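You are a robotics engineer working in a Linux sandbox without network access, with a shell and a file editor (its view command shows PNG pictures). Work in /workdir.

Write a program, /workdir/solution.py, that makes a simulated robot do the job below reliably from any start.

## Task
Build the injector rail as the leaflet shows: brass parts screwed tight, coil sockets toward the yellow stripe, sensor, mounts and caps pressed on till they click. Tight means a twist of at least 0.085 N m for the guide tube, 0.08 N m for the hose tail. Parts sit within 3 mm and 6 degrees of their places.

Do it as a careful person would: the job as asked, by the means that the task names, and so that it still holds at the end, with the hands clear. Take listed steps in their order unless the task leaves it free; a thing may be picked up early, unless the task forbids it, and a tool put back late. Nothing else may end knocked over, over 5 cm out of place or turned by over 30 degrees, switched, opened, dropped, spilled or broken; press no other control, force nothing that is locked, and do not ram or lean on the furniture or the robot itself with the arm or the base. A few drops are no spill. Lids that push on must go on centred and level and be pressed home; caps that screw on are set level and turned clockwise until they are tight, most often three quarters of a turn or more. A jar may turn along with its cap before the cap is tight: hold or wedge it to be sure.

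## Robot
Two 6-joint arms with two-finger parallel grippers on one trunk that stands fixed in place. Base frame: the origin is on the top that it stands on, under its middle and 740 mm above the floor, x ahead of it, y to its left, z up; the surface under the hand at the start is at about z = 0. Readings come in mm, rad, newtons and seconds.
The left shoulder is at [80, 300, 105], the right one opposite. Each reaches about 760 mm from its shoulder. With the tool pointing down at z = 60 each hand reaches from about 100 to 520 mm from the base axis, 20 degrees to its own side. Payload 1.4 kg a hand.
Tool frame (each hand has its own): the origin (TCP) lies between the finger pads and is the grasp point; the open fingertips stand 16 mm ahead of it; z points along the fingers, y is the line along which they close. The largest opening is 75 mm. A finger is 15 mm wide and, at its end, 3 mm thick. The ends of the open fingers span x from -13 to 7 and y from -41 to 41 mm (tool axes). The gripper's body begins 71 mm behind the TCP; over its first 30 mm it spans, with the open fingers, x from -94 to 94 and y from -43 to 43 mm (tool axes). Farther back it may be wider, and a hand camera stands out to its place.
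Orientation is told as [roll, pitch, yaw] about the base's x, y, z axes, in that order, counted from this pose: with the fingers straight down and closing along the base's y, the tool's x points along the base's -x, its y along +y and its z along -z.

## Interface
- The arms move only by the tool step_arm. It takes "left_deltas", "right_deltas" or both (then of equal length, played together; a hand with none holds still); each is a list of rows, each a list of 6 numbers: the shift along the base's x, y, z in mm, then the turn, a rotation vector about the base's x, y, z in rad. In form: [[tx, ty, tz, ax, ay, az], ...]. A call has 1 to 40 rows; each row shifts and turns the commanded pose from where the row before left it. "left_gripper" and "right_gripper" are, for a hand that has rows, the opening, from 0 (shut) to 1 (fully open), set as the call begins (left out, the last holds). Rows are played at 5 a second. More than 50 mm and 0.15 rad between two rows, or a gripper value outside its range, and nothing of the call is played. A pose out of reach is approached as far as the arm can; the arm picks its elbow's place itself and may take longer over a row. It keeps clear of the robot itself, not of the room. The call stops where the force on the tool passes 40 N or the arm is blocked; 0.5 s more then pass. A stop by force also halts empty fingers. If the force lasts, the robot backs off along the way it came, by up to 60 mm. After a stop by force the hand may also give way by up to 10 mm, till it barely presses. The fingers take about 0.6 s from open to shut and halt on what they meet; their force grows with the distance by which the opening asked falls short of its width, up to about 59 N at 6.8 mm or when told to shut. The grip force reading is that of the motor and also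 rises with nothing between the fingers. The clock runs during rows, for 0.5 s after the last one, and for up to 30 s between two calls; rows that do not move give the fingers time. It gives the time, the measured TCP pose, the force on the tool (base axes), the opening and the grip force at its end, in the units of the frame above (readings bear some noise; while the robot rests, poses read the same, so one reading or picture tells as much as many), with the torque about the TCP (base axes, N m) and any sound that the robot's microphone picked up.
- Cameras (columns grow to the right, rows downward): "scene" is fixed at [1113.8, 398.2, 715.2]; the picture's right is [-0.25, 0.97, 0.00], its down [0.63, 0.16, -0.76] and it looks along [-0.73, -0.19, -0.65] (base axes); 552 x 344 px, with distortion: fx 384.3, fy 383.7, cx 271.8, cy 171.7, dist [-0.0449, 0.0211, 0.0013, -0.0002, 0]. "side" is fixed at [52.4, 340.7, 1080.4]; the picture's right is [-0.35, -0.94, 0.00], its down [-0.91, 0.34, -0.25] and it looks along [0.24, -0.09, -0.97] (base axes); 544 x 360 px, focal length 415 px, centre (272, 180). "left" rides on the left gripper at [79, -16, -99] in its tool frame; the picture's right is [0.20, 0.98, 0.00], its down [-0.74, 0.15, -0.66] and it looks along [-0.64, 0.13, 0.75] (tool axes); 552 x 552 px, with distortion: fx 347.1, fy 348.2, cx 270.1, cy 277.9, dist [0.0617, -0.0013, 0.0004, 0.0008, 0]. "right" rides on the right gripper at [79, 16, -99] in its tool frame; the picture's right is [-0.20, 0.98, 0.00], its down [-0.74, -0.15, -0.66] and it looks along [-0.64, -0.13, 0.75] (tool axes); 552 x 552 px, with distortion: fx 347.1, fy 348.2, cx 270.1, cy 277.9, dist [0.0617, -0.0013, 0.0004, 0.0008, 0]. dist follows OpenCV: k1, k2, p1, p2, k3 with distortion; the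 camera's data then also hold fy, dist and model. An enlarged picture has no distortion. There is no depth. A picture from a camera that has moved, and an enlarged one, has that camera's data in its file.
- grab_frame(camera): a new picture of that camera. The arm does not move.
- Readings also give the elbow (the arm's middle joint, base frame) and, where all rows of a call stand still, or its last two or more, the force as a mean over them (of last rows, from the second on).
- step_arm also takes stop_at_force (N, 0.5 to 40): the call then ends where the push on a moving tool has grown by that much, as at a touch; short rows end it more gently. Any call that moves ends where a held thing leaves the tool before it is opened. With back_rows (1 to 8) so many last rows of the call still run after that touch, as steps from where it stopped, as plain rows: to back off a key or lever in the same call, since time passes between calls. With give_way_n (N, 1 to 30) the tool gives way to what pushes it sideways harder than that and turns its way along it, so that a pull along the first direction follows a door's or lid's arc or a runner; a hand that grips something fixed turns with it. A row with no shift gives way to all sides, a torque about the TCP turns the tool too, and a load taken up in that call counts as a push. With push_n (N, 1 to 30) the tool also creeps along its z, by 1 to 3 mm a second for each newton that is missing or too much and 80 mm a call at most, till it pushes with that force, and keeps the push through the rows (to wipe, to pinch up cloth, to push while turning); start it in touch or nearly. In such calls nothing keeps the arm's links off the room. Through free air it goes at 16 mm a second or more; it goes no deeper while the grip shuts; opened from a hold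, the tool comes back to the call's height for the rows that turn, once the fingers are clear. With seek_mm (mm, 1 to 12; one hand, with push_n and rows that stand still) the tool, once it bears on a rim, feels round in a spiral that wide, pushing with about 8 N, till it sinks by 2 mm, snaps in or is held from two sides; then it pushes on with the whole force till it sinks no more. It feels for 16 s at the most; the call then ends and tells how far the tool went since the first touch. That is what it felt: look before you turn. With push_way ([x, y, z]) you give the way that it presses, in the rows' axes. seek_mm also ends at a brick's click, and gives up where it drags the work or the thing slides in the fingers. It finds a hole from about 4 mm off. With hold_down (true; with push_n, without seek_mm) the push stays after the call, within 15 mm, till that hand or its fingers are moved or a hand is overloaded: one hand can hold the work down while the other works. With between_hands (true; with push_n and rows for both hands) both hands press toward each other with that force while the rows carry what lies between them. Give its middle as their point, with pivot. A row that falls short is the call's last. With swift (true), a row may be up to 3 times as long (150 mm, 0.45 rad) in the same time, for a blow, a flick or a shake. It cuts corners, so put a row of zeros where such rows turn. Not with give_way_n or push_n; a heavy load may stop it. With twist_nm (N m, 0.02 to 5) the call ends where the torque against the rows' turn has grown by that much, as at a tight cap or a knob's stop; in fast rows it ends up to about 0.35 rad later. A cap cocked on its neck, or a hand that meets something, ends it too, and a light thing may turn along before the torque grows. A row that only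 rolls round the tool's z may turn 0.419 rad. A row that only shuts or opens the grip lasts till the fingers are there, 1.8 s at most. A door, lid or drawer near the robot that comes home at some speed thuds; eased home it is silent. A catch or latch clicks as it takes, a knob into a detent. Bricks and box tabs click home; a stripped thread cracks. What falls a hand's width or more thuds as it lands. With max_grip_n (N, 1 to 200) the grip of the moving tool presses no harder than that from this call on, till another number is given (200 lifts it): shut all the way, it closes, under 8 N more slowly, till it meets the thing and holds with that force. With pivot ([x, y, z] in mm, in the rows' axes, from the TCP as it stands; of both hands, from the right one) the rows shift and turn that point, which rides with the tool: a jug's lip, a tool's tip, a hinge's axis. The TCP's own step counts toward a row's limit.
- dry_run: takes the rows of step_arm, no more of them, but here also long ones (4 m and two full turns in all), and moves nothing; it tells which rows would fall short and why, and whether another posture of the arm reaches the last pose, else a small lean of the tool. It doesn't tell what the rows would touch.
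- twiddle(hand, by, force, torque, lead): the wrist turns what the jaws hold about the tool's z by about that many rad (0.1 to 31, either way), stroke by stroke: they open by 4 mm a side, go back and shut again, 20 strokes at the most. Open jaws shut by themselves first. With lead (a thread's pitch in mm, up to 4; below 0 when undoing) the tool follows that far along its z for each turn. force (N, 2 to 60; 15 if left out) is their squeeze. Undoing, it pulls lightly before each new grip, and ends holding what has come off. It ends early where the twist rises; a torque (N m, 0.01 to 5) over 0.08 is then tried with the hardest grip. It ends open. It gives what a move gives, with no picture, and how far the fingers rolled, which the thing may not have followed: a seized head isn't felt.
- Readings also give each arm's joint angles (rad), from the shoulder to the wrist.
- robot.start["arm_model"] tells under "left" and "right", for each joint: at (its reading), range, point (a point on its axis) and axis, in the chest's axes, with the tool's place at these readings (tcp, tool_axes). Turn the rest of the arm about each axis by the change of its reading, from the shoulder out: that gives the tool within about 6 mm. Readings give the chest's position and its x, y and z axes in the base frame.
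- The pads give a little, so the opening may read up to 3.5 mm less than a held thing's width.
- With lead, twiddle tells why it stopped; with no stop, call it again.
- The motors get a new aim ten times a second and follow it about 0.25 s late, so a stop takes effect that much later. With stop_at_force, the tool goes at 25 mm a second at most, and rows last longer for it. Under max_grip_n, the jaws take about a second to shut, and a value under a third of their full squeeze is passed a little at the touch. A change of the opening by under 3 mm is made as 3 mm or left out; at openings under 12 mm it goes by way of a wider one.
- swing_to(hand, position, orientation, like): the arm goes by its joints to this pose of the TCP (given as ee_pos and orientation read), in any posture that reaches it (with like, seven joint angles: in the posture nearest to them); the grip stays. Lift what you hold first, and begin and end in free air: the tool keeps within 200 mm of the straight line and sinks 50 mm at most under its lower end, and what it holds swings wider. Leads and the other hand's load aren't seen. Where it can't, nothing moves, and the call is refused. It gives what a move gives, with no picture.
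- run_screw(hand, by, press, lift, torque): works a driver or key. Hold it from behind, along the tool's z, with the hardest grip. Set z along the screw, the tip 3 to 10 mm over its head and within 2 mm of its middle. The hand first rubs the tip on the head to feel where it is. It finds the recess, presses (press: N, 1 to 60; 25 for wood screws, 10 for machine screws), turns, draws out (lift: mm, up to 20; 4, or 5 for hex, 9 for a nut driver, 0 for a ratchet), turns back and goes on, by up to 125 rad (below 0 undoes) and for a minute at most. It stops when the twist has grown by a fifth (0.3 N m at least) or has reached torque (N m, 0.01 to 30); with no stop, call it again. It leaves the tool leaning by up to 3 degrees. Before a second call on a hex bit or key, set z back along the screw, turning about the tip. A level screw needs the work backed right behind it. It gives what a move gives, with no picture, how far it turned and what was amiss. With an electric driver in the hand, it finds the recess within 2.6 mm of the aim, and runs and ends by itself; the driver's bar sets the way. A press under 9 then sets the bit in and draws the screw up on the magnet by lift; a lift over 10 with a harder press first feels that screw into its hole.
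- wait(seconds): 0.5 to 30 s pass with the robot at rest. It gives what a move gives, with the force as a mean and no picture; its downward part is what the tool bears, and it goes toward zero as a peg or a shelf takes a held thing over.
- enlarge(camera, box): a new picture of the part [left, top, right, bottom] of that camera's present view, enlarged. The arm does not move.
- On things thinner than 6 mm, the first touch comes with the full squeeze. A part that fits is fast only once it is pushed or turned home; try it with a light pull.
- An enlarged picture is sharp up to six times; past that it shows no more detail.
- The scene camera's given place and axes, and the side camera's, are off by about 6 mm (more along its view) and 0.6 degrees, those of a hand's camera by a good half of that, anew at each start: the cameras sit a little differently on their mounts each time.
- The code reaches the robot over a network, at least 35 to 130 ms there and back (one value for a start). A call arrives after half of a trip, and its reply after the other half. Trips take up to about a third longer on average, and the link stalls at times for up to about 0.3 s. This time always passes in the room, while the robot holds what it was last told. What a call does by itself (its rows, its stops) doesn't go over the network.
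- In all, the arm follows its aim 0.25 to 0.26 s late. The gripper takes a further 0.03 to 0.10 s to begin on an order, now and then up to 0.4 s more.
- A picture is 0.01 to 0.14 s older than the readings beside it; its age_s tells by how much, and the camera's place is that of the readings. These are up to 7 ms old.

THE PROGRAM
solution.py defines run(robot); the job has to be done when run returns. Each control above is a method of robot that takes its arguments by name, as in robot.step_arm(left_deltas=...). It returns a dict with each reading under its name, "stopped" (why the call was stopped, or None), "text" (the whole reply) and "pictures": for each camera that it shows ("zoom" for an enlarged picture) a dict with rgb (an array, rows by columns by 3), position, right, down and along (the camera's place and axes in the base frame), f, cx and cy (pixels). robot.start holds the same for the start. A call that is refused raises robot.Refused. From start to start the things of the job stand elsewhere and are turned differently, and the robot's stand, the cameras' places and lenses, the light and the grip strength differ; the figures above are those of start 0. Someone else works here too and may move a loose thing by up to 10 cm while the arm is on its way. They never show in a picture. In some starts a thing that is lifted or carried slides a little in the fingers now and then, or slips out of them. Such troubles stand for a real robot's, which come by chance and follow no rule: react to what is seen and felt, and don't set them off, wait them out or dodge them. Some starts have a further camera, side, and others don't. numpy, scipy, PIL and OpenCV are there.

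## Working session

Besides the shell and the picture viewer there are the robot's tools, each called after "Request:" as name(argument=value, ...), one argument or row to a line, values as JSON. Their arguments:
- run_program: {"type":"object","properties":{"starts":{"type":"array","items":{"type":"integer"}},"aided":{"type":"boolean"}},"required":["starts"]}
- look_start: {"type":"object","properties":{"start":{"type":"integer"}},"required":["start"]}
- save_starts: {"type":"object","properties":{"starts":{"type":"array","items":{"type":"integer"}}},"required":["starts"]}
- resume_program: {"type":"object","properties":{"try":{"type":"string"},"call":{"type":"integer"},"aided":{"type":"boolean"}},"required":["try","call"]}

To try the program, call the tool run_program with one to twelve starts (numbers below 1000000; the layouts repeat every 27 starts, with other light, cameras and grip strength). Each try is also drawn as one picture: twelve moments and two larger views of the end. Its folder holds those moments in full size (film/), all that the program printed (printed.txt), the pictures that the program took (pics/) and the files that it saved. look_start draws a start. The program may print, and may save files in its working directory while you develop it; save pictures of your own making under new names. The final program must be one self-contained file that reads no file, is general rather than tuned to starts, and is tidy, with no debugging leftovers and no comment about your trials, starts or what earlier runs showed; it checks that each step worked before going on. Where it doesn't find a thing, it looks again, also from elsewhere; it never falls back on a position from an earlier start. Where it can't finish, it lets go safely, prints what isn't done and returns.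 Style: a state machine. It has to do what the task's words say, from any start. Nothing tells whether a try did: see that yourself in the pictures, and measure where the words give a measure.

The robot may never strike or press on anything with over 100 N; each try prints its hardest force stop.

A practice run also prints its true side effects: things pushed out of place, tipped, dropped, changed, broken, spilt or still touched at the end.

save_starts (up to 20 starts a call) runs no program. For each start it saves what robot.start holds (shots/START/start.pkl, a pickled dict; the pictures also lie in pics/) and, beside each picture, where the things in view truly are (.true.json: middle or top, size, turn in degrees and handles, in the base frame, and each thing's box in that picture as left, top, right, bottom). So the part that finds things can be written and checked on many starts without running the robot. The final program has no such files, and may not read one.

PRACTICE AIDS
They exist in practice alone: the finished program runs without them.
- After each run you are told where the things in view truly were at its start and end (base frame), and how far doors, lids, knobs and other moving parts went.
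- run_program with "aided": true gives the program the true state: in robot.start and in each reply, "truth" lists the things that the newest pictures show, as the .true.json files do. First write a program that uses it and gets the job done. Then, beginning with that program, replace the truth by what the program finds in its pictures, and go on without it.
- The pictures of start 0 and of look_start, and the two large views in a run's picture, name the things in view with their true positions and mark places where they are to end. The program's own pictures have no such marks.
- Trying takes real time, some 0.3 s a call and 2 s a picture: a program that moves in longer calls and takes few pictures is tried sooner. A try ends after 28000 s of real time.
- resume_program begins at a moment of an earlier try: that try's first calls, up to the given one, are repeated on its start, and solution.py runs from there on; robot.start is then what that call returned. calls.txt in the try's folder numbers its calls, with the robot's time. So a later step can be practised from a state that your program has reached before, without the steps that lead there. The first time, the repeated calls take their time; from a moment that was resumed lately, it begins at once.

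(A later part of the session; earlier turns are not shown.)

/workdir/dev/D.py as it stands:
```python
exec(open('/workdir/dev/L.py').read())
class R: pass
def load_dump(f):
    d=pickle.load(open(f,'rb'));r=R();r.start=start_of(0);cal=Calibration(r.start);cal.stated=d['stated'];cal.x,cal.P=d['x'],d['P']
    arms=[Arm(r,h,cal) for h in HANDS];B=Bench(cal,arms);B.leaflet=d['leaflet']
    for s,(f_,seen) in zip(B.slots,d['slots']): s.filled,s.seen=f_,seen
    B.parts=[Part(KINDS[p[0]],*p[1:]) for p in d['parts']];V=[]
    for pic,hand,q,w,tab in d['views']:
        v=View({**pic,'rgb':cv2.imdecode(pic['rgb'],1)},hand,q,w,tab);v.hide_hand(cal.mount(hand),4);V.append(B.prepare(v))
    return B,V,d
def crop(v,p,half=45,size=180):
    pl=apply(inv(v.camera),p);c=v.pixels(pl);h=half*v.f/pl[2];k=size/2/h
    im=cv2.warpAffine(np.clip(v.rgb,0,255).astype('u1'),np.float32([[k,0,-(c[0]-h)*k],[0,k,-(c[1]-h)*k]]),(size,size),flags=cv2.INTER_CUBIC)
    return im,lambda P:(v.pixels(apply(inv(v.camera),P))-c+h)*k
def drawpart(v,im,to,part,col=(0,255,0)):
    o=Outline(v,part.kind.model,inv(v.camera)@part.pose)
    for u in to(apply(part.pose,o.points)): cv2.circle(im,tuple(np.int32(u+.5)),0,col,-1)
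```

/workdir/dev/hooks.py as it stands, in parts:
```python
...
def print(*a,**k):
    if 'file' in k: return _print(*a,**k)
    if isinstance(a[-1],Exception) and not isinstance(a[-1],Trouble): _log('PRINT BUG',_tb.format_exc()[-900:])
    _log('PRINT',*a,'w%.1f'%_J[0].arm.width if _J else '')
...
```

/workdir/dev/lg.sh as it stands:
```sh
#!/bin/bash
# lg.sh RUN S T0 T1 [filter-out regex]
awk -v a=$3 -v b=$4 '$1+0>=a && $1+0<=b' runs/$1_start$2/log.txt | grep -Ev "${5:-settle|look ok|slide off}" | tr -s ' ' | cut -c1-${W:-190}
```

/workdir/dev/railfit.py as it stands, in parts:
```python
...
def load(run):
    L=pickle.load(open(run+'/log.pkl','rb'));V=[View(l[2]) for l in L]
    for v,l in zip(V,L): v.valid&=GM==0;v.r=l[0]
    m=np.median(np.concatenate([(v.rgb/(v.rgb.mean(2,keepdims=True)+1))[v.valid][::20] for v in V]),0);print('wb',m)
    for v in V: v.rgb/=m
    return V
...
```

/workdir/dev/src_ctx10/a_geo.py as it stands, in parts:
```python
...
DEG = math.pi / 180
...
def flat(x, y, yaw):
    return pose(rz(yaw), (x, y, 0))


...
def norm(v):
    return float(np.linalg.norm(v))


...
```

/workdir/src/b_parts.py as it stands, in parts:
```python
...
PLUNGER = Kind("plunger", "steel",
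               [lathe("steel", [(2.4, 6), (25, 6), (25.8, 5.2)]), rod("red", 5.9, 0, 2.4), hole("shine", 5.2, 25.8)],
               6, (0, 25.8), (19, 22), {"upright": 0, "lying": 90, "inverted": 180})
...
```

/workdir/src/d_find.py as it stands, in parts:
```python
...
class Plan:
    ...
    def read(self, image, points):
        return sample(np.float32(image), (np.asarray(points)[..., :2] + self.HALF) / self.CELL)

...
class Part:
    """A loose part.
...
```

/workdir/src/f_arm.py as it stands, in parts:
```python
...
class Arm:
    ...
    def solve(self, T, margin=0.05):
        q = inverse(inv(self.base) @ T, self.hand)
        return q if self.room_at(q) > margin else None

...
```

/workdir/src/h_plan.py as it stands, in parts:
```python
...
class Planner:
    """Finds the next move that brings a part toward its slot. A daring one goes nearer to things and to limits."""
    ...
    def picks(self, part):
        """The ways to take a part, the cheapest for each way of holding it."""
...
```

```bash
cd /workdir && ls -la /tmp/old.pkl /tmp/new.pkl; cat dev/rec1.py; python - <<'E'
import pickle
try:
    o=pickle.load(open('/tmp/old.pkl','rb'));n=pickle.load(open('/tmp/new.pkl','rb'))
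    print(len(o),len(n));print(o[0],n[0])
except Exception as e: print(e)
E
```

```text
-rw-r--r-- 1 agent agent 185757 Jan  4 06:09 /tmp/new.pkl
-rw-r--r-- 1 agent agent 185747 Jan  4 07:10 /tmp/old.pkl
exec(open('/workdir/dev/D.py').read())
# rerun recognise on loose dumps; record guess score & support
F=pickle.load(open('/tmp/F.pkl','rb')) if sys.argv[2]=='F' else sorted(sum([glob.glob(f'runs/{r}/d_*_loose.pkl') for r in sys.argv[2:]],[]))
_r=refine;LOG=[]
def refine(view,part,*a):
    r=_r(view,part,*a);LOG.append((part,r));return r
out=[]
for f in F:
    B,V,d=load_dump(f);v=V[0];v.open=v.inside;k,st,place=d['extra'];part=Part(KINDS[k],st,place)
    if st in part.kind.rare: B.fallen.add(part.kind)
    LOG.clear();r=recognise(v,part,B.guises(part.kind.paint),[(m,inv(v.camera)@T) for m,T in B.fixtures()])
    g=max([p.score for p,_ in LOG if p.score!=1],default=0);s=max([x.score for _,x in LOG],default=0)
    out.append((f,k,r and (KINDS.index(r.kind),r.stance,r.place),g,s))
    if sys.argv[2]=='F': print(f[13:22],KINDS[k].name,place[:3,3].round(),r and r.place[:3,3].round(1),'%.2f %.2f'%(g,s))
pickle.dump(out,open(sys.argv[1],'wb'))
902 902
('runs/029_start81/d_0081_loose.pkl', 0, (0, 'upright', array([[ 0.99120373,  0.13234487,  0.        , 91.02433379],
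       [-0.13234487,  0.99120373,  0.        , 14.61963679],
       [ 0.        ,  0.        ,  1.        , -0.89700796],
       [ 0.        ,  0.        ,  0.        ,  1.        ]])), 0.6831313499021223, np.float64(0.7784184260452834)) ('runs/029_start81/d_0081_loose.pkl', 0, (0, 'upright', array([[ 0.99120373,  0.13234487,  0.        , 91.02433379],
       [-0.13234487,  0.99120373,  0.        , 14.61963679],
       [ 0.        ,  0.        ,  1.        , -0.89700796],
       [ 0.        ,  0.        ,  0.        ,  1.        ]])), 0.6831313499021223, np.float64(0.7784184260452834))
```

```bash
cd /workdir && python - <<'E'
import pickle,numpy as np
o=pickle.load(open('/tmp/old.pkl','rb'));n=pickle.load(open('/tmp/new.pkl','rb'))
c=0
for a,b in zip(o,n):
    assert a[0]==b[0]
    ra,rb=a[2],b[2]
    diff=(ra is None)!=(rb is None) or (ra and (ra[:2]!=rb[:2] or np.abs(ra[2]-rb[2])[:3,3].max()>1 or (ra[1]!='upright' and np.abs(ra[2]-rb[2])[:3,:3].max()>.1)))
    if diff: c+=1;print(a[0],a[1],ra and (ra[:2],ra[2][:3,3].round(1)),'%.2f'%a[4],'|',rb and (rb[:2],rb[2][:3,3].round(1)),'%.2f'%b[4])
print(c)
E
sed -n 1,330p src/d_find.py | grep -n "def " 
```

```text
0
9:    def __init__(self, views):
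18:            def laid_flat(image):
39:    def read(self, image, points):
42:    def peaks(self, paint, floor):
51:    def best_place(self, image, points, judge, xs, ys, yaws):
60:    def leaflet(self):
70:def leaflet_fit(views, place):
87:def directed(kind, stance):
98:    def __init__(self, kind, stance, place, score=1.0, seen_from=200.0):
105:def in_holder(kind):
111:def over_holder(part):
115:def plausible(part):
125:def edge_field(logs):
138:    def __init__(self, view, point, reach):
152:    def spots(self, T, points):
155:    def colour_score(self, model, T):
168:    def edge_score(self, model, T):
179:    def match(self, kind, stance, yaws=None):
197:def views_of(views, point):
210:def identify(views, point, guises):
227:def refine(view, part, others=(), degrees=8):
244:def socket_scores(view, T, stance, others):
265:def orient_coil(view, coil, expected, stances, others):
279:def bore_contrast(view, cap):
288:def recognise(view, expected, guises, others):
```

```bash
cd /workdir && W=170 dev/lg.sh 036 30 100 700 'settle|look |slide off|#[0-9]+ step|PLAN|REACH|FIND' | head -70
```

```text
 143.2 parts gui/l(191,189)81 mou/l(-155,-71)93 coi/u(186,30)71 coi/u(97,207)63 cap/u(90,135)82 plu/u(-217,315)30 plu/u(29,-344)81 hos/l(96,-193)89 gui/l(123,14)89 gui/l(
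 158.0 loose plunger upright [ 29.9 -344.9 11.4] sup 0.80 upright d[11.4 6.4 2.1] z0.6 dyaw 1
 158.0 plan plunger upright [ 41.3 -338.5 13.5] score 0.80 None
 158.0 plan plunger upright [ 41.3 -338.5 13.5] score 0.80 None
 158.0 nudge left tip[ 0. 0. 25.9] ax[-1.6 -9.4 -3. ] way[91.9 77.1 0. ]
 183.8 loose plunger upright [ 41.3 -338.5 13.5] sup 0.79 upright d[-10.4 -8.2 0. ] z0.6 dyaw -1
 183.8 nudge None
 183.8 MAKE_WAY #85 
 183.8 nudge left tip[ 0. 0. 15.] ax[-0.7 -7.6 -6.4] way[17.4 98.5 0. ]
 190.6 loose cap upright [ 29.3 -281.6 7.5] sup 0.85 upright d[ -7.8 -11.9 -0.4] z-0.4 dyaw 1
 190.6 nudge left tip[ 0. 0. 15.] ax[ 0.5 -8.5 -5.3] way[40. 69.3 0. ]
 196.9 loose cap upright [ 21.4 -293.5 7.1] sup 0.80 upright d[ 0.9 2.1 -0.1] z-0.5 dyaw 1
 196.9 DRAW_NEARER #93 
 212.6 loose plunger upright [ 30.9 -346.6 13.6] sup 0.82 upright d[-1. 4.1 -1.6] z-1.0 dyaw -3
 212.6 plan plunger upright [ 29.9 -342.5 12. ] score 0.82 None
 212.6 plan plunger upright [ 29.9 -342.5 12. ] score 0.82 None
 212.6 nudge right tip[ 0. 0. 25.9] ax[ 4.6 -8. -3.7] way[-20. 34.6 0. ]
 226.7 loose plunger upright [ 29.9 -342.5 12. ] sup 0.34 None
 226.7 DRAW_NEARER #107 
 246.7 loose plunger upright [ 9.9 -307.9 12. ] sup 0.05 None
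 251.1 loose plunger upright [ 37.5 -337.5 12.9] sup 0.82 upright d[-1. -8.4 -0.4] z-0.4 dyaw -5
 251.1 plan plunger upright [ 36.5 -345.9 12.5] score 0.82 None
 251.1 plan plunger upright [ 36.5 -345.9 12.5] score 0.82 None
 251.1 nudge right tip[ 0. 0. 25.9] ax[ 6.2 -7. -3.5] way[-6.9 39.4 0. ]
 262.1 loose plunger upright [ 36.5 -345.9 12.5] sup 0.34 None
 262.1 DRAW_NEARER #127 
 276.8 loose plunger upright [ 29.5 -306.5 12.5] sup 0.50 lying d[ 15.8 -14.8 -5.6] z0.9 dyaw 99
 276.8 plan plunger lying [ 45.3 -321.3 6.9] score 0.50 None
 276.8 plan plunger lying [ 45.3 -321.3 6.9] score 0.50 None
 276.8 nudge left tip[ 0. 0. 12.] ax[-5.7 -6.8 -4.7] way[30.6 25.7 0. ]
 295.7 loose plunger lying [ 45.3 -321.3 6.9] sup 0.48 None
 295.7 DRAW_NEARER #143 
 313.1 loose plunger lying [ 76. -295.5 6.9] sup 0.00 None
 321.5 loose plunger lying [ 27.6 -325.9 6. ] sup 0.61 lying d[4.1 3.2 0. ] z0.0 dyaw 1
 321.5 plan plunger lying [ 31.7 -322.7 6. ] score 0.61 None
 321.5 plan plunger lying [ 31.7 -322.7 6. ] score 0.61 None
 321.5 nudge None
 321.5 MAKE_WAY #155 
 321.5 nudge right tip[ 3.8 -21.6 12. ] ax[ 2.1 -8. -5.6] way[-13.9 78.8 0. ]
 348.7 loose cap upright [ 20.4 -278.3 7.5] sup 0.91 upright d[4. 3.8 1.3] z1.3 dyaw -2
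 348.7 nudge right tip[ 3.8 -21.6 12. ] ax[ 2.8 -7.8 -5.6] way[-13.9 78.8 0. ]
 354.7 loose cap upright [ 24.4 -274.5 8.8] sup 0.96 upright d[-2.5 -0.9 0.9] z2.2 dyaw 0
 354.7 DRAW_NEARER #163 
 375.0 loose plunger lying [ 31.7 -322.7 6. ] sup 0.55 lying d[9.6 5.6 3. ] z3.0 dyaw 2
 375.0 plan plunger lying [ 41.3 -317.1 9. ] score 0.55 None
 375.0 plan plunger lying [ 41.3 -317.1 9. ] score 0.55 None
 375.0 nudge left tip[ 0. 0. 12.] ax[-2.3 -8.5 -4.7] way[ 6.9 39.4 0. ]
 397.0 loose plunger lying [ 41.3 -317.1 9. ] sup 0.62 lying d[-13.1 -7.6 -2.8] z0.3 dyaw -2
 397.0 nudge None
 397.0 MAKE_WAY #178 
 397.0 nudge left tip[-25.9 -9.4 3. ] ax[-3.5 -6. -7.2] way[37.6 13.7 0. ]
 407.0 loose cap upright [ 18.4 -192.8 7.5] sup 0.93 upright d[-12.5 -12.1 -1.3] z-1.3 dyaw -3
 407.0 nudge left tip[-20.7 -17.4 7. ] ax[-3.3 -7.2 -6. ] way[30.6 25.7 0. ]
 413.2 loose cap upright [ 5.9 -205. 6.2] sup 0.90 upright d[ 0.6 -0.8 -0.1] z-1.5 dyaw 3
 413.2 DRAW_NEARER #184 
 415.2 PRINT T something is in the way under the hand w0.0
 415.2 PUT_BACK #185 
 415.2 BACK_OFF #185 
 420.7 loose plunger lying [ 28.2 -324.7 6.3] sup 0.60 lying d[1.3 0.7 0. ] z0.3 dyaw -1
 420.7 plan plunger lying [ 29.5 -324. 6.3] score 0.60 None
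 420.7 plan plunger lying [ 29.5 -324. 6.3] score 0.60 None
 420.7 nudge None
 420.7 MAKE_WAY #190 
 420.7 nudge right tip[ 4.8 -27.1 3. ] ax[ 2.2 -6. -7.7] way[-6.9 39.4 0. ]
 444.0 loose cap upright [ 6.5 -205.7 6. ] sup 0.91 upright d[3.3 2.6 1.6] z0.1 dyaw 1
 444.0 nudge right tip[ -9.3 -16.1 12. ] ax[ 4. -5.4 -7.4] way[20. 34.6 0. ]
 455.5 loose cap upright [ 9.7 -203.1 7.6] sup 0.70 upright d[4.8 4. 4.7] z4.8 dyaw 0
 455.5 nudge right tip[ 8.7 15.1 7. ] ax[ 4. -5.4 -7.4] way[-20. -34.6 0. ]
 462.1 loose cap upright [ 14.5 -199.1 12.3] sup 0.80 upright d[-7.5 -6.5 -2.9] z1.9 dyaw -12
 462.1 nudge right tip[ 4.8 -27.1 3. ] ax[ 1.7 -6.2 -7.7] way[-6.9 39.4 0. ]
```

```bash
cd /workdir && cat dev/far4.py dev/L.py dev/D.py dev/ed.py; sed -n 75,183p src/a_geo.py
```

```text
import sys;A=sys.argv[1:];sys.argv=sys.argv[:1];__name__='x'
exec(open('/workdir/dev/top.py').read());exec(open('/workdir/dev/plan1.py').read().split('\n',1)[1])
def bench_from(f):
    B,arms=bench_of(84);d=pickle.load(open(f,'rb'));B.calibration.x,B.calibration.P,B.leaflet=d['x'],d['P'],d['leaflet'];B.calibration.stated=d['stated'];B.parts=[Part(KINDS[p[0]],*p[1:]) for p in d['parts']];return B,arms
ims=[]
F=['runs/030_start3/d_0134_update1.pkl']+sorted(glob.glob('runs/029_start84/d_*_update1.pkl'))[8:9]+sorted(glob.glob('runs/025_start30/d_*_update1.pkl'))[-1:]
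for f in F:
  for k,st,xy,yaw in [(PLUNGER,'upright',(30,-345),0),(SENSOR,'lying',(-254,-330),1)]:
    B,arms=bench_from(f);p=next((p for p in B.parts if p.kind is k and norm(p.centre[:2]-xy)<20),None)
    if p is None: p=Part(k,st,flat(*xy,yaw));B.parts.append(p)
    t0=time.time();P=Planner(B,arms,p,next(x for x in B.slots if x.kind is k),True);m=P.next_move();n=None if m else P.nudge()
    print(f[5:17],k.name,p.centre,[round(norm((p.centre-a.shoulder)[:2])) for a in arms],len(P.picks(p)),m and m.cost,'%.1fs'%(time.time()-t0),n and (n[0].hand,apply(n[1],(0,0,16))-p.place[:3,3],n[1][:3,2],n[2]))
    if n: ims.append(top(B,[(n[0],n[0].solve(n[1],0),0),(n[0],n[0].solve(shift(*n[2])@n[1],0),0)],k=.4))
print([a.shoulder for a in arms])
sheet(ims,3)
import glob,pickle,time,sys,json
for _f in sorted(glob.glob(__import__('os').environ.get('SRC','/workdir/src')+'/[a-x]_*.py')): exec(compile(open(_f).read(),_f,'exec'))
np.set_printoptions(precision=2,suppress=True,linewidth=170)
def start_of(s): return pickle.load(open(f'/workdir/shots/{s}/start.pkl','rb'))
def load_survey(s,run=None):
    L=pickle.load(open(glob.glob(f'/workdir/runs/{run or "*"}_start{s}/log.pkl')[0],'rb'))
    if len(L[0])==3: L=[('left',l[0],None,l[2]) for l in L]
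    cal=Calibration(start_of(s));tc={h:table_colour([l[3] for l in L if l[0]==h]) for h in set(l[0] for l in L)};V=[]
    for h,r,_,p in L:
        v=View(p,h,inverse(read_pose(r,h),h),r[h+'_gripper_width'],tc[h]);v.hide_hand(cal.mount(h),6);v.r=r;V.append(v)
    return V,cal
def drawfit(v,fit,k=1,im=None):
    if im is None: im=cv2.resize(np.clip(v.rgb*(.6+.4*v.valid[...,None]),0,255),None,fx=k,fy=k,interpolation=cv2.INTER_CUBIC).clip(0,255).astype('u1')
    if fit is not None and hasattr(fit,'outline'):
        for u,e,st in zip(v.pixels(apply(fit.pose,fit.outline.points)),fit.miss,fit.strength):
            cv2.circle(im,tuple(np.int32((u+.5)*k)),1 if k>1 else 0,(0,255,0) if abs(e)<1 and st>.3 else (255,0,0) if st>.3 else (255,0,255),-1)
    return im
def sheet(ims,n,path='/tmp/a.png'):
    h=max(i.shape[0] for i in ims);w=max(i.shape[1] for i in ims)
    ims=[cv2.copyMakeBorder(i,0,h-i.shape[0],0,w-i.shape[1],0) for i in ims]
    while len(ims)%n: ims.append(ims[0]*0)
    cv2.imwrite(path,np.vstack([np.hstack(ims[i:i+n]) for i in range(0,len(ims),n)])[...,::-1])
def label(im,t):
    im=np.ascontiguousarray(im);cv2.putText(im,t,(3,13),0,.42,(0,0,0),3);cv2.putText(im,t,(3,13),0,.42,(255,255,0),1);return im
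exec(open('/workdir/dev/L.py').read())
class R: pass
def load_dump(f):
    d=pickle.load(open(f,'rb'));r=R();r.start=start_of(0);cal=Calibration(r.start);cal.stated=d['stated'];cal.x,cal.P=d['x'],d['P']
    arms=[Arm(r,h,cal) for h in HANDS];B=Bench(cal,arms);B.leaflet=d['leaflet']
    for s,(f_,seen) in zip(B.slots,d['slots']): s.filled,s.seen=f_,seen
    B.parts=[Part(KINDS[p[0]],*p[1:]) for p in d['parts']];V=[]
    for pic,hand,q,w,tab in d['views']:
        v=View({**pic,'rgb':cv2.imdecode(pic['rgb'],1)},hand,q,w,tab);v.hide_hand(cal.mount(hand),4);V.append(B.prepare(v))
    return B,V,d
def crop(v,p,half=45,size=180):
    pl=apply(inv(v.camera),p);c=v.pixels(pl);h=half*v.f/pl[2];k=size/2/h
    im=cv2.warpAffine(np.clip(v.rgb,0,255).astype('u1'),np.float32([[k,0,-(c[0]-h)*k],[0,k,-(c[1]-h)*k]]),(size,size),flags=cv2.INTER_CUBIC)
    return im,lambda P:(v.pixels(apply(inv(v.camera),P))-c+h)*k
def drawpart(v,im,to,part,col=(0,255,0)):
    o=Outline(v,part.kind.model,inv(v.camera)@part.pose)
    for u in to(apply(part.pose,o.points)): cv2.circle(im,tuple(np.int32(u+.5)),0,col,-1)
def _p(f): return f if '/' in f else '/workdir/src/'+f
def sub(f,a,b):
    s=open(_p(f)).read(); assert s.count(a)==1,(f,s.count(a),a); open(_p(f),'w').write(s.replace(a,b))
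def span(f,a,b,new):
    s=open(_p(f)).read();i=s.index(a);j=len(s) if b is None else s.index(b,i);open(_p(f),'w').write(s[:i]+new+s[j:])
def small(d):
    """The pose that shifts by d[:3] and turns by d[3:]."""
    return pose(turn(d[3:]), d[:3])


def gap(A, B):
    """The six numbers d with A @ small(d) = B."""
    D = inv(A) @ B
    return np.concatenate([D[:3, 3], turn_vector(D[:3, :3])])


def likeness(A, B):
    return max(0.0, 1 - norm(gap(A, B) * [1, 1, 1, 40, 40, 40]) / 40)


def between(A, B, mm, rad):
    """Even steps from one pose to another, none longer than given."""
    d = gap(A, B)
    n = max(1, math.ceil(max(norm(d[:3]) / mm, norm(d[3:]) / rad)))
    return [A @ small(d * (i + 1) / n) for i in range(n)]


def adjoint(T):
    """Carries a small motion in the frame T over to the frame that T is given in."""
    A = np.zeros((6, 6))
    A[:3, :3] = A[3:, 3:] = T[:3, :3]
    A[:3, 3:] = np.cross(T[:3, 3], T[:3, :3].T).T
    return A


def spread(mm, degrees):
    """The covariance of a pose from its standard deviations."""
    return np.diag(np.concatenate([np.ones(3) * mm, np.ones(3) * degrees * DEG]) ** 2)


def norm(v):
    return float(np.linalg.norm(v))


def angle(a, b):
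    return math.acos(np.clip(np.dot(a, b) / norm(a) / norm(b), -1, 1))


def wrap(a):
    return (a + math.pi) % (2 * math.pi) - math.pi


# ---------------------------------------------------------------- kinematics

DOWN = np.diag([-1.0, 1.0, -1.0])
SIDE = {"left": 1, "right": -1}
UPPER_ARM, FOREARM, FOREARM_BEND, WRIST_LINK = 264.0, 252.24, 0.2402, 74.0
WRIST_TO_TCP = np.array([44.0, 0.0, 166.3])
JOINT_LOW = np.array([-2.58, -1.536, 0.035, -1.536, -1.536, -2.059])
JOINT_HIGH = np.array([2.58, 2.059, 3.054, 1.536, 1.536, 2.059])


def arm_base(hand):
    return np.array([60.0, 300.0 * SIDE[hand], 105.0])


def skeleton(q, hand):
    """Shoulder, elbow, wrist pitch and wrist yaw joints, and the tool's pose."""
    c, s = math.cos(q[0]), math.sin(q[0])
    pitch = q[1] + q[2] + q[3]
    r, z, joints = 20.0, 105.0, []
    for length, a in ((0, 0), (UPPER_ARM, q[1]), (FOREARM, q[1] + q[2] - FOREARM_BEND), (WRIST_LINK, pitch)):
        r, z = r + length * math.sin(a), z + length * math.cos(a)
        joints.append((60 + r * c, 300 * SIDE[hand] + r * s, z))
    R = rz(q[0]) @ ry(pitch) @ rx(-q[4]) @ rz(-q[5])
    return joints, pose(R, R @ WRIST_TO_TCP + joints[3])


def forward(q, hand):
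    return skeleton(q, hand)[1]


def inverse(T, hand):
    """The joint angles for a tool pose, elbow up, or None beyond the arm's length."""
    R = T[:3, :3]
    wrist = T[:3, 3] - R @ WRIST_TO_TCP - arm_base(hand)
    swing = math.atan2(wrist[1], wrist[0])
    A = rz(-swing) @ R
    yaw = math.asin(min(1.0, max(-1.0, A[1, 2])))
    pitch = math.atan2(A[0, 2], A[2, 2]) % (2 * math.pi)
    B = (ry(pitch) @ rx(-yaw)).T @ A
    r = math.hypot(wrist[0], wrist[1]) - 20 - WRIST_LINK * math.sin(pitch)
    z = wrist[2] - WRIST_LINK * math.cos(pitch)
    c = (r * r + z * z - UPPER_ARM ** 2 - FOREARM ** 2) / (2 * UPPER_ARM * FOREARM)
    if abs(c) > 1:
        return None
    bend = math.acos(c)
    shoulder = math.atan2(r, z) - math.atan2(FOREARM * math.sin(bend), UPPER_ARM + FOREARM * c)
    elbow = bend + FOREARM_BEND
    return np.array([swing, shoulder, elbow, pitch - shoulder - elbow, yaw, -math.atan2(B[1, 0], B[0, 0])])


def joint_room(q):
    """How far the joint nearest to its end still is from it."""
    if q is None:
        return -1.0
    return min((q - JOINT_LOW).min(), (JOINT_HIGH - q).min(), q[2] - FOREARM_BEND - 0.1)


def read_pose(reading, hand):
    roll, pitch, yaw = reading[hand + "_orientation"]
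    return pose(rz(yaw) @ ry(pitch) @ rx(roll) @ DOWN, reading[hand + "_ee_pos"])
```

```bash
cd /workdir && sed -n 84,124p src/d_find.py; sed -n 195,310p src/d_find.py; ls runs/036_start3 | head -60 | tr '\n' ' '
```

```text
    return total


def directed(kind, stance):
    """Whether it matters how a part is turned on the table."""
    return stance in LYING or kind is COIL


class Part:
    """A loose part.

    place: a frame on the ground under its middle; score: how well the pictures matched; seen_from: from how far.
    """

    def __init__(self, kind, stance, place, score=1.0, seen_from=200.0):
        self.kind, self.stance, self.place, self.score, self.seen_from = kind, stance, place, score, seen_from
        self.setbacks = self.clarity = 0
        self.pose = place @ kind.stances[stance]
        self.centre = apply(self.pose, (0, 0, kind.length / 2))


def in_holder(kind):
    """The parts of some kind that could stand in the holder's rings."""
    ys, z = {PLUNGER: (RING_YS[:4], 4), SENSOR: (RING_YS[4:], 5)}.get(kind, ([], 0))
    return [Part(kind, "upright", shift(RING_X, y, z), 0.42) for y in ys]


def over_holder(part):
    return abs(part.centre[0] - RING_X) < part.kind.radius + 8 and abs(part.centre[1] - RING_YS[2]) < 108


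def plausible(part):
    """A part as it was seen, or standing in the holder if it was seen there; None if it can't be there."""
    if not over_holder(part):
        return part
    for standing in in_holder(part.kind):
        if abs(standing.centre[1] - part.centre[1]) < 15:
            return Part(part.kind, "upright", standing.place, part.score, part.seen_from)
    return None




def views_of(views, point):
    """The views that show the table around a point, the clearest first."""
    ring = np.array([(14, 0, 5), (-14, 0, 5), (0, 14, 5), (0, -14, 5), (0, 0, 25)]) + point
    ranked = []
    for view in views:
        place = apply(inv(view.camera), ring)
        shown = (view.sees(view.pixels(place), view.open) & (place[:, 2] > 30)).mean()
        steep = view.camera[2, 3] / norm(place[0])
        if shown > 0.5 and steep > 0.4:
            ranked.append((shown ** 2 * min(steep, 0.8) / norm(place[0]), view))
    return [view for _, view in sorted(ranked, key=lambda pair: -pair[0])]


def identify(views, point, guises):
    """The part that best explains a spot, of some guises, each a kind and a stance."""
    views, found = views_of(views, point)[:3], []
    for leading in views:
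        patch = Patch(leading, point, 20 if guises[0][0].length > 26 else 12)
        for kind, stance in guises:
            first = patch.match(kind, stance)
            yaws = heading(first.place) + np.array([-8, 0, 8] if stance in LYING else [0]) * DEG
            scores = [first.score] + [max(0.0, Patch(view, first.place[:3, 3], 6).match(kind, stance, yaws).score)
                                      for view in views if view is not leading and first.score > 0.2]
            first.score = np.mean(scores) - (0.0 if stance == next(iter(kind.stances)) else 0.1)
            found.append(first)
        if kind is PLUNGER or max(part.score for part in found) > 0.5:
            break
    return max(filter(None, map(plausible, found)), key=lambda part: part.score, default=None)


def refine(view, part, others=(), degrees=8):
    """Fits a part's outline where it rests. Its score is then the share of the outline found."""
    stance = part.kind.stances[part.stance]
    A, reach = adjoint(inv(stance)), 2.5 * view.f / norm(part.centre - view.camera[:3, 3])
    fits = [Fit(view, model, inv(view.camera) @ part.pose, A @ spread((3, 3, 1.3), (0.6, 0.6, degrees)) @ A.T,
                reach, others) for model in part.kind.looks]
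    fit = max(fits, key=lambda fit: fit.support)
    place = view.camera @ fit.pose @ inv(stance)
    return Part(part.kind, part.stance, pose(rz(heading(place)), place[:3, 3]), fit.support)


CLEAR = 7.0
SOCKET = Model([("black", COIL.model.corners[-1])], spacing=1.0)
SOCKET_YAWS = np.arange(-180, 180, 2) * DEG
SPOOL = Model([rod("orange", 15.8, -0.5, 27.3)])


def socket_scores(view, T, stance, others):
    """How well the socket of a coil that stands at some place in the camera fits, for each turn of the coil."""
    scale, s = view.f / norm(T[:3, 3]), SOCKET.samples
    image = cv2.GaussianBlur(view.logs @ CONTRAST, (0, 0), 0.25 * scale)
    edges = np.unique(s[:, 6:14].round(3), axis=0, return_inverse=True)[1].ravel() == np.arange(12)[:, None]
    scores = []
    for yaw in SOCKET_YAWS:
        turned = T @ pose(rz(yaw)) @ COIL.stances[stance]
        place, eye = apply(turned, s[:, :3]), inv(turned)[:, 3]
        uv, depth = view.pixels(place), np.linalg.norm(place, axis=1)
        along = view.pixels(apply(turned, s[:, :3] + s[:, 3:6])) - uv
        length = np.linalg.norm(along, axis=1) + 1e-9
        shown = (first_paint([(SPOOL, T), *others], place / depth[:, None])[0] > depth) & view.sees(uv)
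        weight = edges * shown * ((s[:, 6:10] @ eye > 0) | (s[:, 10:14] @ eye > 0)) * length / scale
        across = along[:, ::-1] * [1, -1] / length[:, None] * max(1.5, 0.7 * scale)
        lines = np.einsum("en,nsk->esk", weight, sample(image, uv[:, None] + across[:, None] * [[-3], [-1], [1], [3]]))
        steps = np.linalg.norm(np.diff(lines, axis=1), axis=2) / (weight.sum(1, keepdims=True) + 0.5)
        scores.append(weight.sum(1) @ (np.clip(steps @ [-0.5, 1, -0.5] / 0.15, 0, 1) ** 0.5 - 0.25))
    return np.array(scores) + 3 * (stance == "upright")


def orient_coil(view, coil, expected, stances, others):
    """A standing coil, with the way up and the turn that its socket shows; as expected if that was seen more clearly."""
    scores = np.array([socket_scores(view, inv(view.camera) @ coil.place, stance, others) for stance in stances])
    row, column = np.unravel_index(scores.argmax(), scores.shape)
    best, coil = scores.max(), Part(COIL, stances[row], coil.place @ pose(rz(SOCKET_YAWS[column])))
    scores[row, np.cos(SOCKET_YAWS - SOCKET_YAWS[column]) > math.cos(0.3)] = -np.inf
    clarity = best - scores.max()
    if clarity < min(CLEAR, expected.clarity):
        coil, clarity = Part(COIL, expected.stance, pose(expected.place[:3, :3], coil.place[:3, 3])), expected.clarity
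    coil = refine(view, coil, others, 1.5)
    coil.clarity = clarity
    return coil


def bore_contrast(view, cap):
    """How much darker the middle of a standing cap's upper face is than the rest of it."""
    around = np.arange(0, 360, 15) * DEG
    rings = [apply(inv(view.camera) @ cap.place, [(r * math.cos(a), r * math.sin(a), CAP.length) for a in around])
             for r in (2.0, 7.5)]
    middle, rim = (sample(view.logs, view.pixels(ring)[None])[0].mean(1) for ring in rings)
    return np.percentile(rim, 25) - np.percentile(middle, 25)


def recognise(view, expected, guises, others):
    """What a close view shows where some part is expected: a part of some guises, well measured, or None."""
    patch, best = Patch(view, expected.place[:3, 3], 18), (0.0, None)
    guesses = [patch.match(*guise) for guise in guises]
    guesses.append(Patch(view, expected.place[:3, 3], 4).match(expected.kind, expected.stance))
    if expected.stance in LYING:
        quarter = heading(expected.place) + np.arange(-40, 41, 8) * DEG
        guesses += [patch.match(expected.kind, expected.stance, quarter + k * math.pi / 2) for k in range(4)]
    guesses = list(filter(None, map(plausible, guesses)))
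    for guess in guesses:
        if guess.score > max(other.score for other in guesses) - 0.2 and (guess.score > 0.42 or guess.kind is PLUNGER):
            found = refine(view, guess, others)
            stances = [stance for kind, stance in guises if kind is found.kind and stance not in LYING]
            if found.kind is COIL and found.stance in stances:
                found = orient_coil(view, found, expected, stances, others)
            if found.kind is CAP and found.stance in stances:
                found = Part(CAP, stances[-1 if bore_contrast(view, found) > 0.5 else 0], found.place, found.score)
            merit = found.score + guess.score + 0.05 * ((found.kind, found.stance) == (expected.kind, expected.stance))
            if found.score > 0.5 - 0.1 * over_holder(found) and merit > best[0]:
                best = (merit, found)
    return best[1]


calls.txt d_0062_update17.pkl d_0075_update1.pkl d_0080_loose.pkl d_0080_update1.pkl d_0142_update15.pkl d_0153_loose.pkl d_0153_update1.pkl d_0180_loose.pkl d_0187_loose.pkl d_0193_loose.pkl d_0210_loose.pkl d_0210_update1.pkl d_0226_loose.pkl d_0246_update6.pkl d_0263_loose.pkl d_0263_update1.pkl d_0272_loose.pkl d_0286_loose.pkl d_0286_update1.pkl d_0307_loose.pkl d_0312_loose.pkl d_0319_loose.pkl d_0325_loose.pkl d_0333_loose.pkl d_0339_loose.pkl d_0344_loose.pkl d_0363_loose.pkl d_0363_update1.pkl d_0383_loose.pkl d_0392_loose.pkl d_0405_update1.pkl d_0409_update1.pkl d_0413_loose.pkl d_0413_update1.pkl d_0417_loose.pkl d_0417_update1.pkl d_0439_loose.pkl d_0456_loose.pkl d_0456_update1.pkl d_0478_loose.pkl d_0486_loose.pkl d_0492_loose.pkl film film.png log.txt pics printed.txt shot_000_75_inspect.jpg shot_001_80_inspect.jpg shot_002_80_loose.jpg shot_003_153_inspect.jpg shot_004_153_loose.jpg shot_005_180_loose.jpg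 shot_006_187_loose.jpg shot_007_193_loose.jpg shot_008_210_inspect.jpg shot_009_210_loose.jpg shot_010_226_loose.jpg shot_011_263_inspect.jpg 
```

```bash
cd /workdir && cat > dev/far5.py <<'E'
exec(open('/workdir/dev/D.py').read())
B,V,d=load_dump('runs/036_start3/d_0363_update1.pkl');B.parts=[];arms=B.arms
for a in arms: a.awake=a.calibrated=True
print([a.shoulder for a in arms])
P0=np.array([31,-346,0.])
for arm in arms:
  S=arm.shoulder*[1,1,0];u=(P0-S)/norm(P0-S);print(arm.hand,'dist',norm(P0-S));out=math.atan2(u[1],u[0])
  for st,yaws in (('upright',[0]),('lying',[0,20,45,70,90,135,160,180])):
    for yaw in yaws:
        res=[]
        for R in range(770,600,-5):
            p=Part(PLUNGER,st,flat(*(S+u*R)[:2],out+yaw*DEG));P=Planner(B,[arm],p,B.slots[0],True);k=P.picks(p)
            if k: res=[R,round(k[0].tilt/DEG),k[0].held[:3,3],arm.solve(p.place@k[0].grasp.tool,0)];break
        print(st,yaw,*res)
E
python dev/far5.py
```

```text
[array([284.59, 399.07, 103.87]), array([-313.98,  346.83,  106.85])]
left dist 787.0434089485423
upright 0 695 55 [18.02  0.   20.62] [-0.42  1.19  0.64  0.36 -0.01  0.01]
lying 0 665 138 [12.71  0.    1.98] [-0.42  1.13  0.72  0.46 -0.01  0.01]
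lying 20 670 138 [11.03 -0.    3.85] [-0.44  1.16  0.65  0.5   0.11  0.12]
lying 45 670 138 [ 8.44 -0.    6.73] [-0.46  1.16  0.66  0.51  0.19  0.19]
lying 70 615 120 [11.01 -0.   12.19] [-0.46  1.08  0.7   0.81  0.27  0.67]
lying 90 625 60 [12.19  0.   25.58] [-0.22  1.2   0.64  0.94 -0.53  1.99]
lying 135 670 -42 [-9.48 -0.   26.63] [-0.38  1.15  0.67  0.5  -0.21 -0.18]
lying 160 675 -42 [-11.21  -0.    28.55] [-0.39  1.15  0.69  0.48 -0.13 -0.11]
lying 180 680 -42 [-14.72   0.    32.45] [-0.42  1.13  0.72  0.46 -0.01  0.01]
right dist 773.9690985675799
upright 0 690 55 [18.02  0.   20.62] [0.32 1.2  0.63 0.38 0.26 0.18]
lying 0 635 134 [13.67  0.    5.68] [ 0.42  1.01  0.92  0.45 -0.16  0.08]
lying 20 635 128 [12.98 -0.    8.6 ] [ 0.4   1.06  0.79  0.58 -0.06  0.18]
lying 45 620 134 [ 8.93 -0.   10.32] [0.29 1.08 0.72 0.71 0.3  0.14]
lying 70
lying 90
lying 135 625 -46 [-10.13  -0.    25.55] [ 0.41  0.94  1.03  0.42 -0.18 -0.2 ]
lying 160 640 -46 [-12.07  -0.    30.63] [ 0.44  1.07  0.76  0.6  -0.26 -0.05]
lying 180 645 -46 [-13.67   0.    32.08] [ 0.42  0.99  0.94  0.44 -0.16  0.08]
```

```bash
cd /workdir && ls shots | tr '\n' ' '; python - <<'E'
import json,glob
for s in (3,30,84):
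    for f in glob.glob(f'/workdir/shots/{s}/pics/*scene*.true.json')+glob.glob(f'/workdir/shots/{s}/*scene*.true.json'):
        d=json.load(open(f));L=d if isinstance(d,list) else d.get('things',d)
        for t in L:
            if 'plunger' in t['name'] or 'rail' in t['name'] or 'cap' in t['name']: print(s,{k:v for k,v in t.items() if k not in('box',)})
E
```

```text
0 1 10 11 12 13 14 15 16 17 18 19 2 20 21 22 23 24 25 26 27 28 3 38 4 5 6 7 8 9 3 {'name': 'plunger', 'centre': [557.0, -221.0, 13.0], 'size': [12.0, 12.0, 26.0], 'yaw': -95.0, 'tilt': 0, 'foot_top_z': [0.0, 26.0]}
3 {'name': 'plunger', 'centre': [304.0, -142.0, 13.0], 'size': [12.0, 12.0, 26.0], 'yaw': 97.0, 'tilt': 0, 'foot_top_z': [0.0, 26.0]}
3 {'name': 'plunger', 'centre': [490.0, -128.0, 13.0], 'size': [12.0, 12.0, 26.0], 'yaw': 68.0, 'tilt': 0, 'foot_top_z': [0.0, 26.0]}
3 {'name': 'plunger', 'centre': [769.0, -39.0, 13.0], 'size': [12.0, 12.0, 26.0], 'yaw': -108.0, 'tilt': 0, 'foot_top_z': [0.0, 26.0]}
3 {'name': 'coil cap', 'centre': [301.0, 75.0, 8.0], 'size': [23.0, 23.0, 15.0], 'yaw': -39.0, 'tilt': 0, 'foot_top_z': [0.0, 15.0]}
3 {'name': 'coil cap', 'centre': [714.0, -43.0, 8.0], 'size': [23.0, 23.0, 15.0], 'yaw': 1.0, 'tilt': 0, 'foot_top_z': [0.0, 15.0]}
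3 {'name': 'coil cap', 'centre': [396.0, -129.0, 8.0], 'size': [23.0, 23.0, 15.0], 'yaw': -171.0, 'tilt': 0, 'foot_top_z': [0.0, 15.0]}
3 {'name': 'coil cap', 'centre': [687.0, 147.0, 8.0], 'size': [23.0, 23.0, 15.0], 'yaw': 66.0, 'tilt': 0, 'foot_top_z': [0.0, 15.0]}
```

```bash
cd /workdir && sed -n 1,110p src/d_calib.py
```

```text
# --------------------------------------------------------------- calibration

CAMERA_NOISE = spread(0.7, 0.3)


def stated_mount(reading, hand):
    picture = reading["pictures"][hand]
    u, _, v = np.linalg.svd(np.array([picture["right"], picture["down"], picture["along"]], float).T)
    return inv(read_pose(reading, hand)) @ pose(u @ v, picture["position"])


def gravity_load(q, hand):
    """How the arm's weight bears on each joint, as lever arms in units of 100 mm."""
    joints, T = skeleton(q, hand)
    weight, out = apply(T, (-44, 0, -100)), np.array([math.cos(q[0]), math.sin(q[0]), 0])
    yaw_axis = rz(q[0]) @ ry(q[1] + q[2] + q[3])[:, 0]
    levers = [(weight - joint) @ out for joint in joints[:3]]
    return np.array([0, *levers, np.cross(weight - joints[3], UP) @ yaw_axis, 0]) / 100


class Calibration:
    """A Kalman filter for each arm's errors and for the rail's place. It gives poses in the rail's frame."""

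    # Joint offsets, camera mount, sag of the joints under the arm's weight, shift and lean of the arm's base.
    PER_ARM = np.concatenate([np.array([1.5, 1.5, 1.5, 2.5, 2.5, 3.0]) * DEG, [2.5] * 3, [0.4 * DEG] * 3,
                              np.array([0.15, 0.15, 0.4, 0.4]) * DEG, [4.0, 4.0, 3.0], [0.5 * DEG] * 2])

    def __init__(self, start):
        self.stated = {hand: stated_mount(start, hand) for hand in HANDS}
        self.sigma = np.concatenate([self.PER_ARM, self.PER_ARM, [20, 20, 6 * DEG]])
        self.reset((0, 0, 0))

    def reset(self, rail):
        self.x, self.P = np.concatenate([np.zeros(len(self.sigma) - 3), rail]), np.diag(self.sigma ** 2)

    def span(self, hand):
        first = HANDS.index(hand) * len(self.PER_ARM)
        return slice(first, first + len(self.PER_ARM))

    def joint_error(self, hand, q, x=None):
        own = (self.x if x is None else x)[self.span(hand)]
        return own[:6] + np.concatenate([[0], own[12:16], [0]]) * gravity_load(q, hand)

    def stand(self, x=None):
        """The robot's base frame."""
        return inv(flat(*(self.x if x is None else x)[-3:]))

    def base(self, hand, x=None):
        """The frame in which an arm's kinematics hold."""
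        own = (self.x if x is None else x)[self.span(hand)]
        return self.stand(x) @ shift(*arm_base(hand)) @ small([*own[16:21], 0]) @ shift(*-arm_base(hand))

    def tool(self, hand, q, x=None):
        return self.base(hand, x) @ forward(q + self.joint_error(hand, q, x), hand)

    def mount(self, hand, x=None):
        return self.stated[hand] @ small((self.x if x is None else x)[self.span(hand)][6:12])

    def camera(self, view, x=None):
        return self.tool(view.hand, view.q, x) @ self.mount(view.hand, x)

    def expect(self, view):
        """The pose at which a view should show the rail, its derivative by the state, and its covariance."""
        T, n = inv(self.camera(view)), len(self.x)
        J = np.zeros((6, n))
        for i in [*range(n)[self.span(view.hand)], n - 3, n - 2, n - 1]:
            J[:, i] = gap(T, inv(self.camera(view, self.x + 1e-5 * np.eye(n)[i]))) / 1e-5
        A = adjoint(inv(T))
        return T, J, J @ self.P @ J.T + A @ CAMERA_NOISE @ A.T

    def absorb(self, J, fit):
        step, self.P = absorb(self.P, J, fit)
        self.x = self.x + step


def rail_pattern(draw):
    """What the rail's blue and yellow should look like; draw(x0, x1, half length, z) gives a mask."""
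    stripe, plate = draw(-48, -35.5, 85, 12), draw(-49, 49, 149, 10)
    metal = np.maximum(draw(-9, 30, 120, 36), draw(-9, 30, 120, 14))
    blue = np.clip(plate - metal - stripe, 0, 1)
    return blue - 0.5 * (draw(-62, 62, 165, 10) - blue), 3 * stripe - 0.5 * draw(-62, 30, 110, 12)


def rail_colours(view):
    return [np.clip(3 * tint(paint, view.logs) - 1.4, -0.4, 1) * view.valid for paint in ("blue", "yellow")]


def to_level(camera, rays, z):
    """Where rays of a camera meet a level plane; rays that don't point down end far away."""
    rays = rays @ camera[:3, :3].T
    return camera[:3, 3] + rays * (camera[2, 3] - z) / np.maximum(-rays[..., 2:], 0.02)


def rail_guesses(views, calibration):
    """Places (x, y, yaw) where a yellow stripe of the right size lies on blue, the likeliest first."""
    guesses = []
    rim = [(x, y, 12) for x in (-30, 42) for y in range(-80, 81, 20)]
    rim += [(x, y, 12) for x in (-25, 25) for y in (-140, 140)]
    for view in views:
        camera = calibration.camera(view)
        yellow = np.uint8((tint("yellow", view.logs) > 0.6) & view.valid)
        for contour in cv2.findContours(yellow, cv2.RETR_EXTERNAL, cv2.CHAIN_APPROX_NONE)[0]:
            points = to_level(camera, view.rays(contour[:, 0]), 12)
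            centre, (length, width), degrees = cv2.minAreaRect(np.float32(points[:, :2]))
            if not (135 < max(length, width) < 205 and min(length, width) < 45):
                continue
            for yaw in (degrees + 90 * (length > width) + np.array([0, 180])) * DEG:
                place = flat(*centre, yaw) @ shift(41.6)
                uv = view.pixels(apply(inv(camera) @ place, rim))
                blue = np.mean(tint("blue", sample(view.logs, uv[None])[0]) * view.sees(uv))
```

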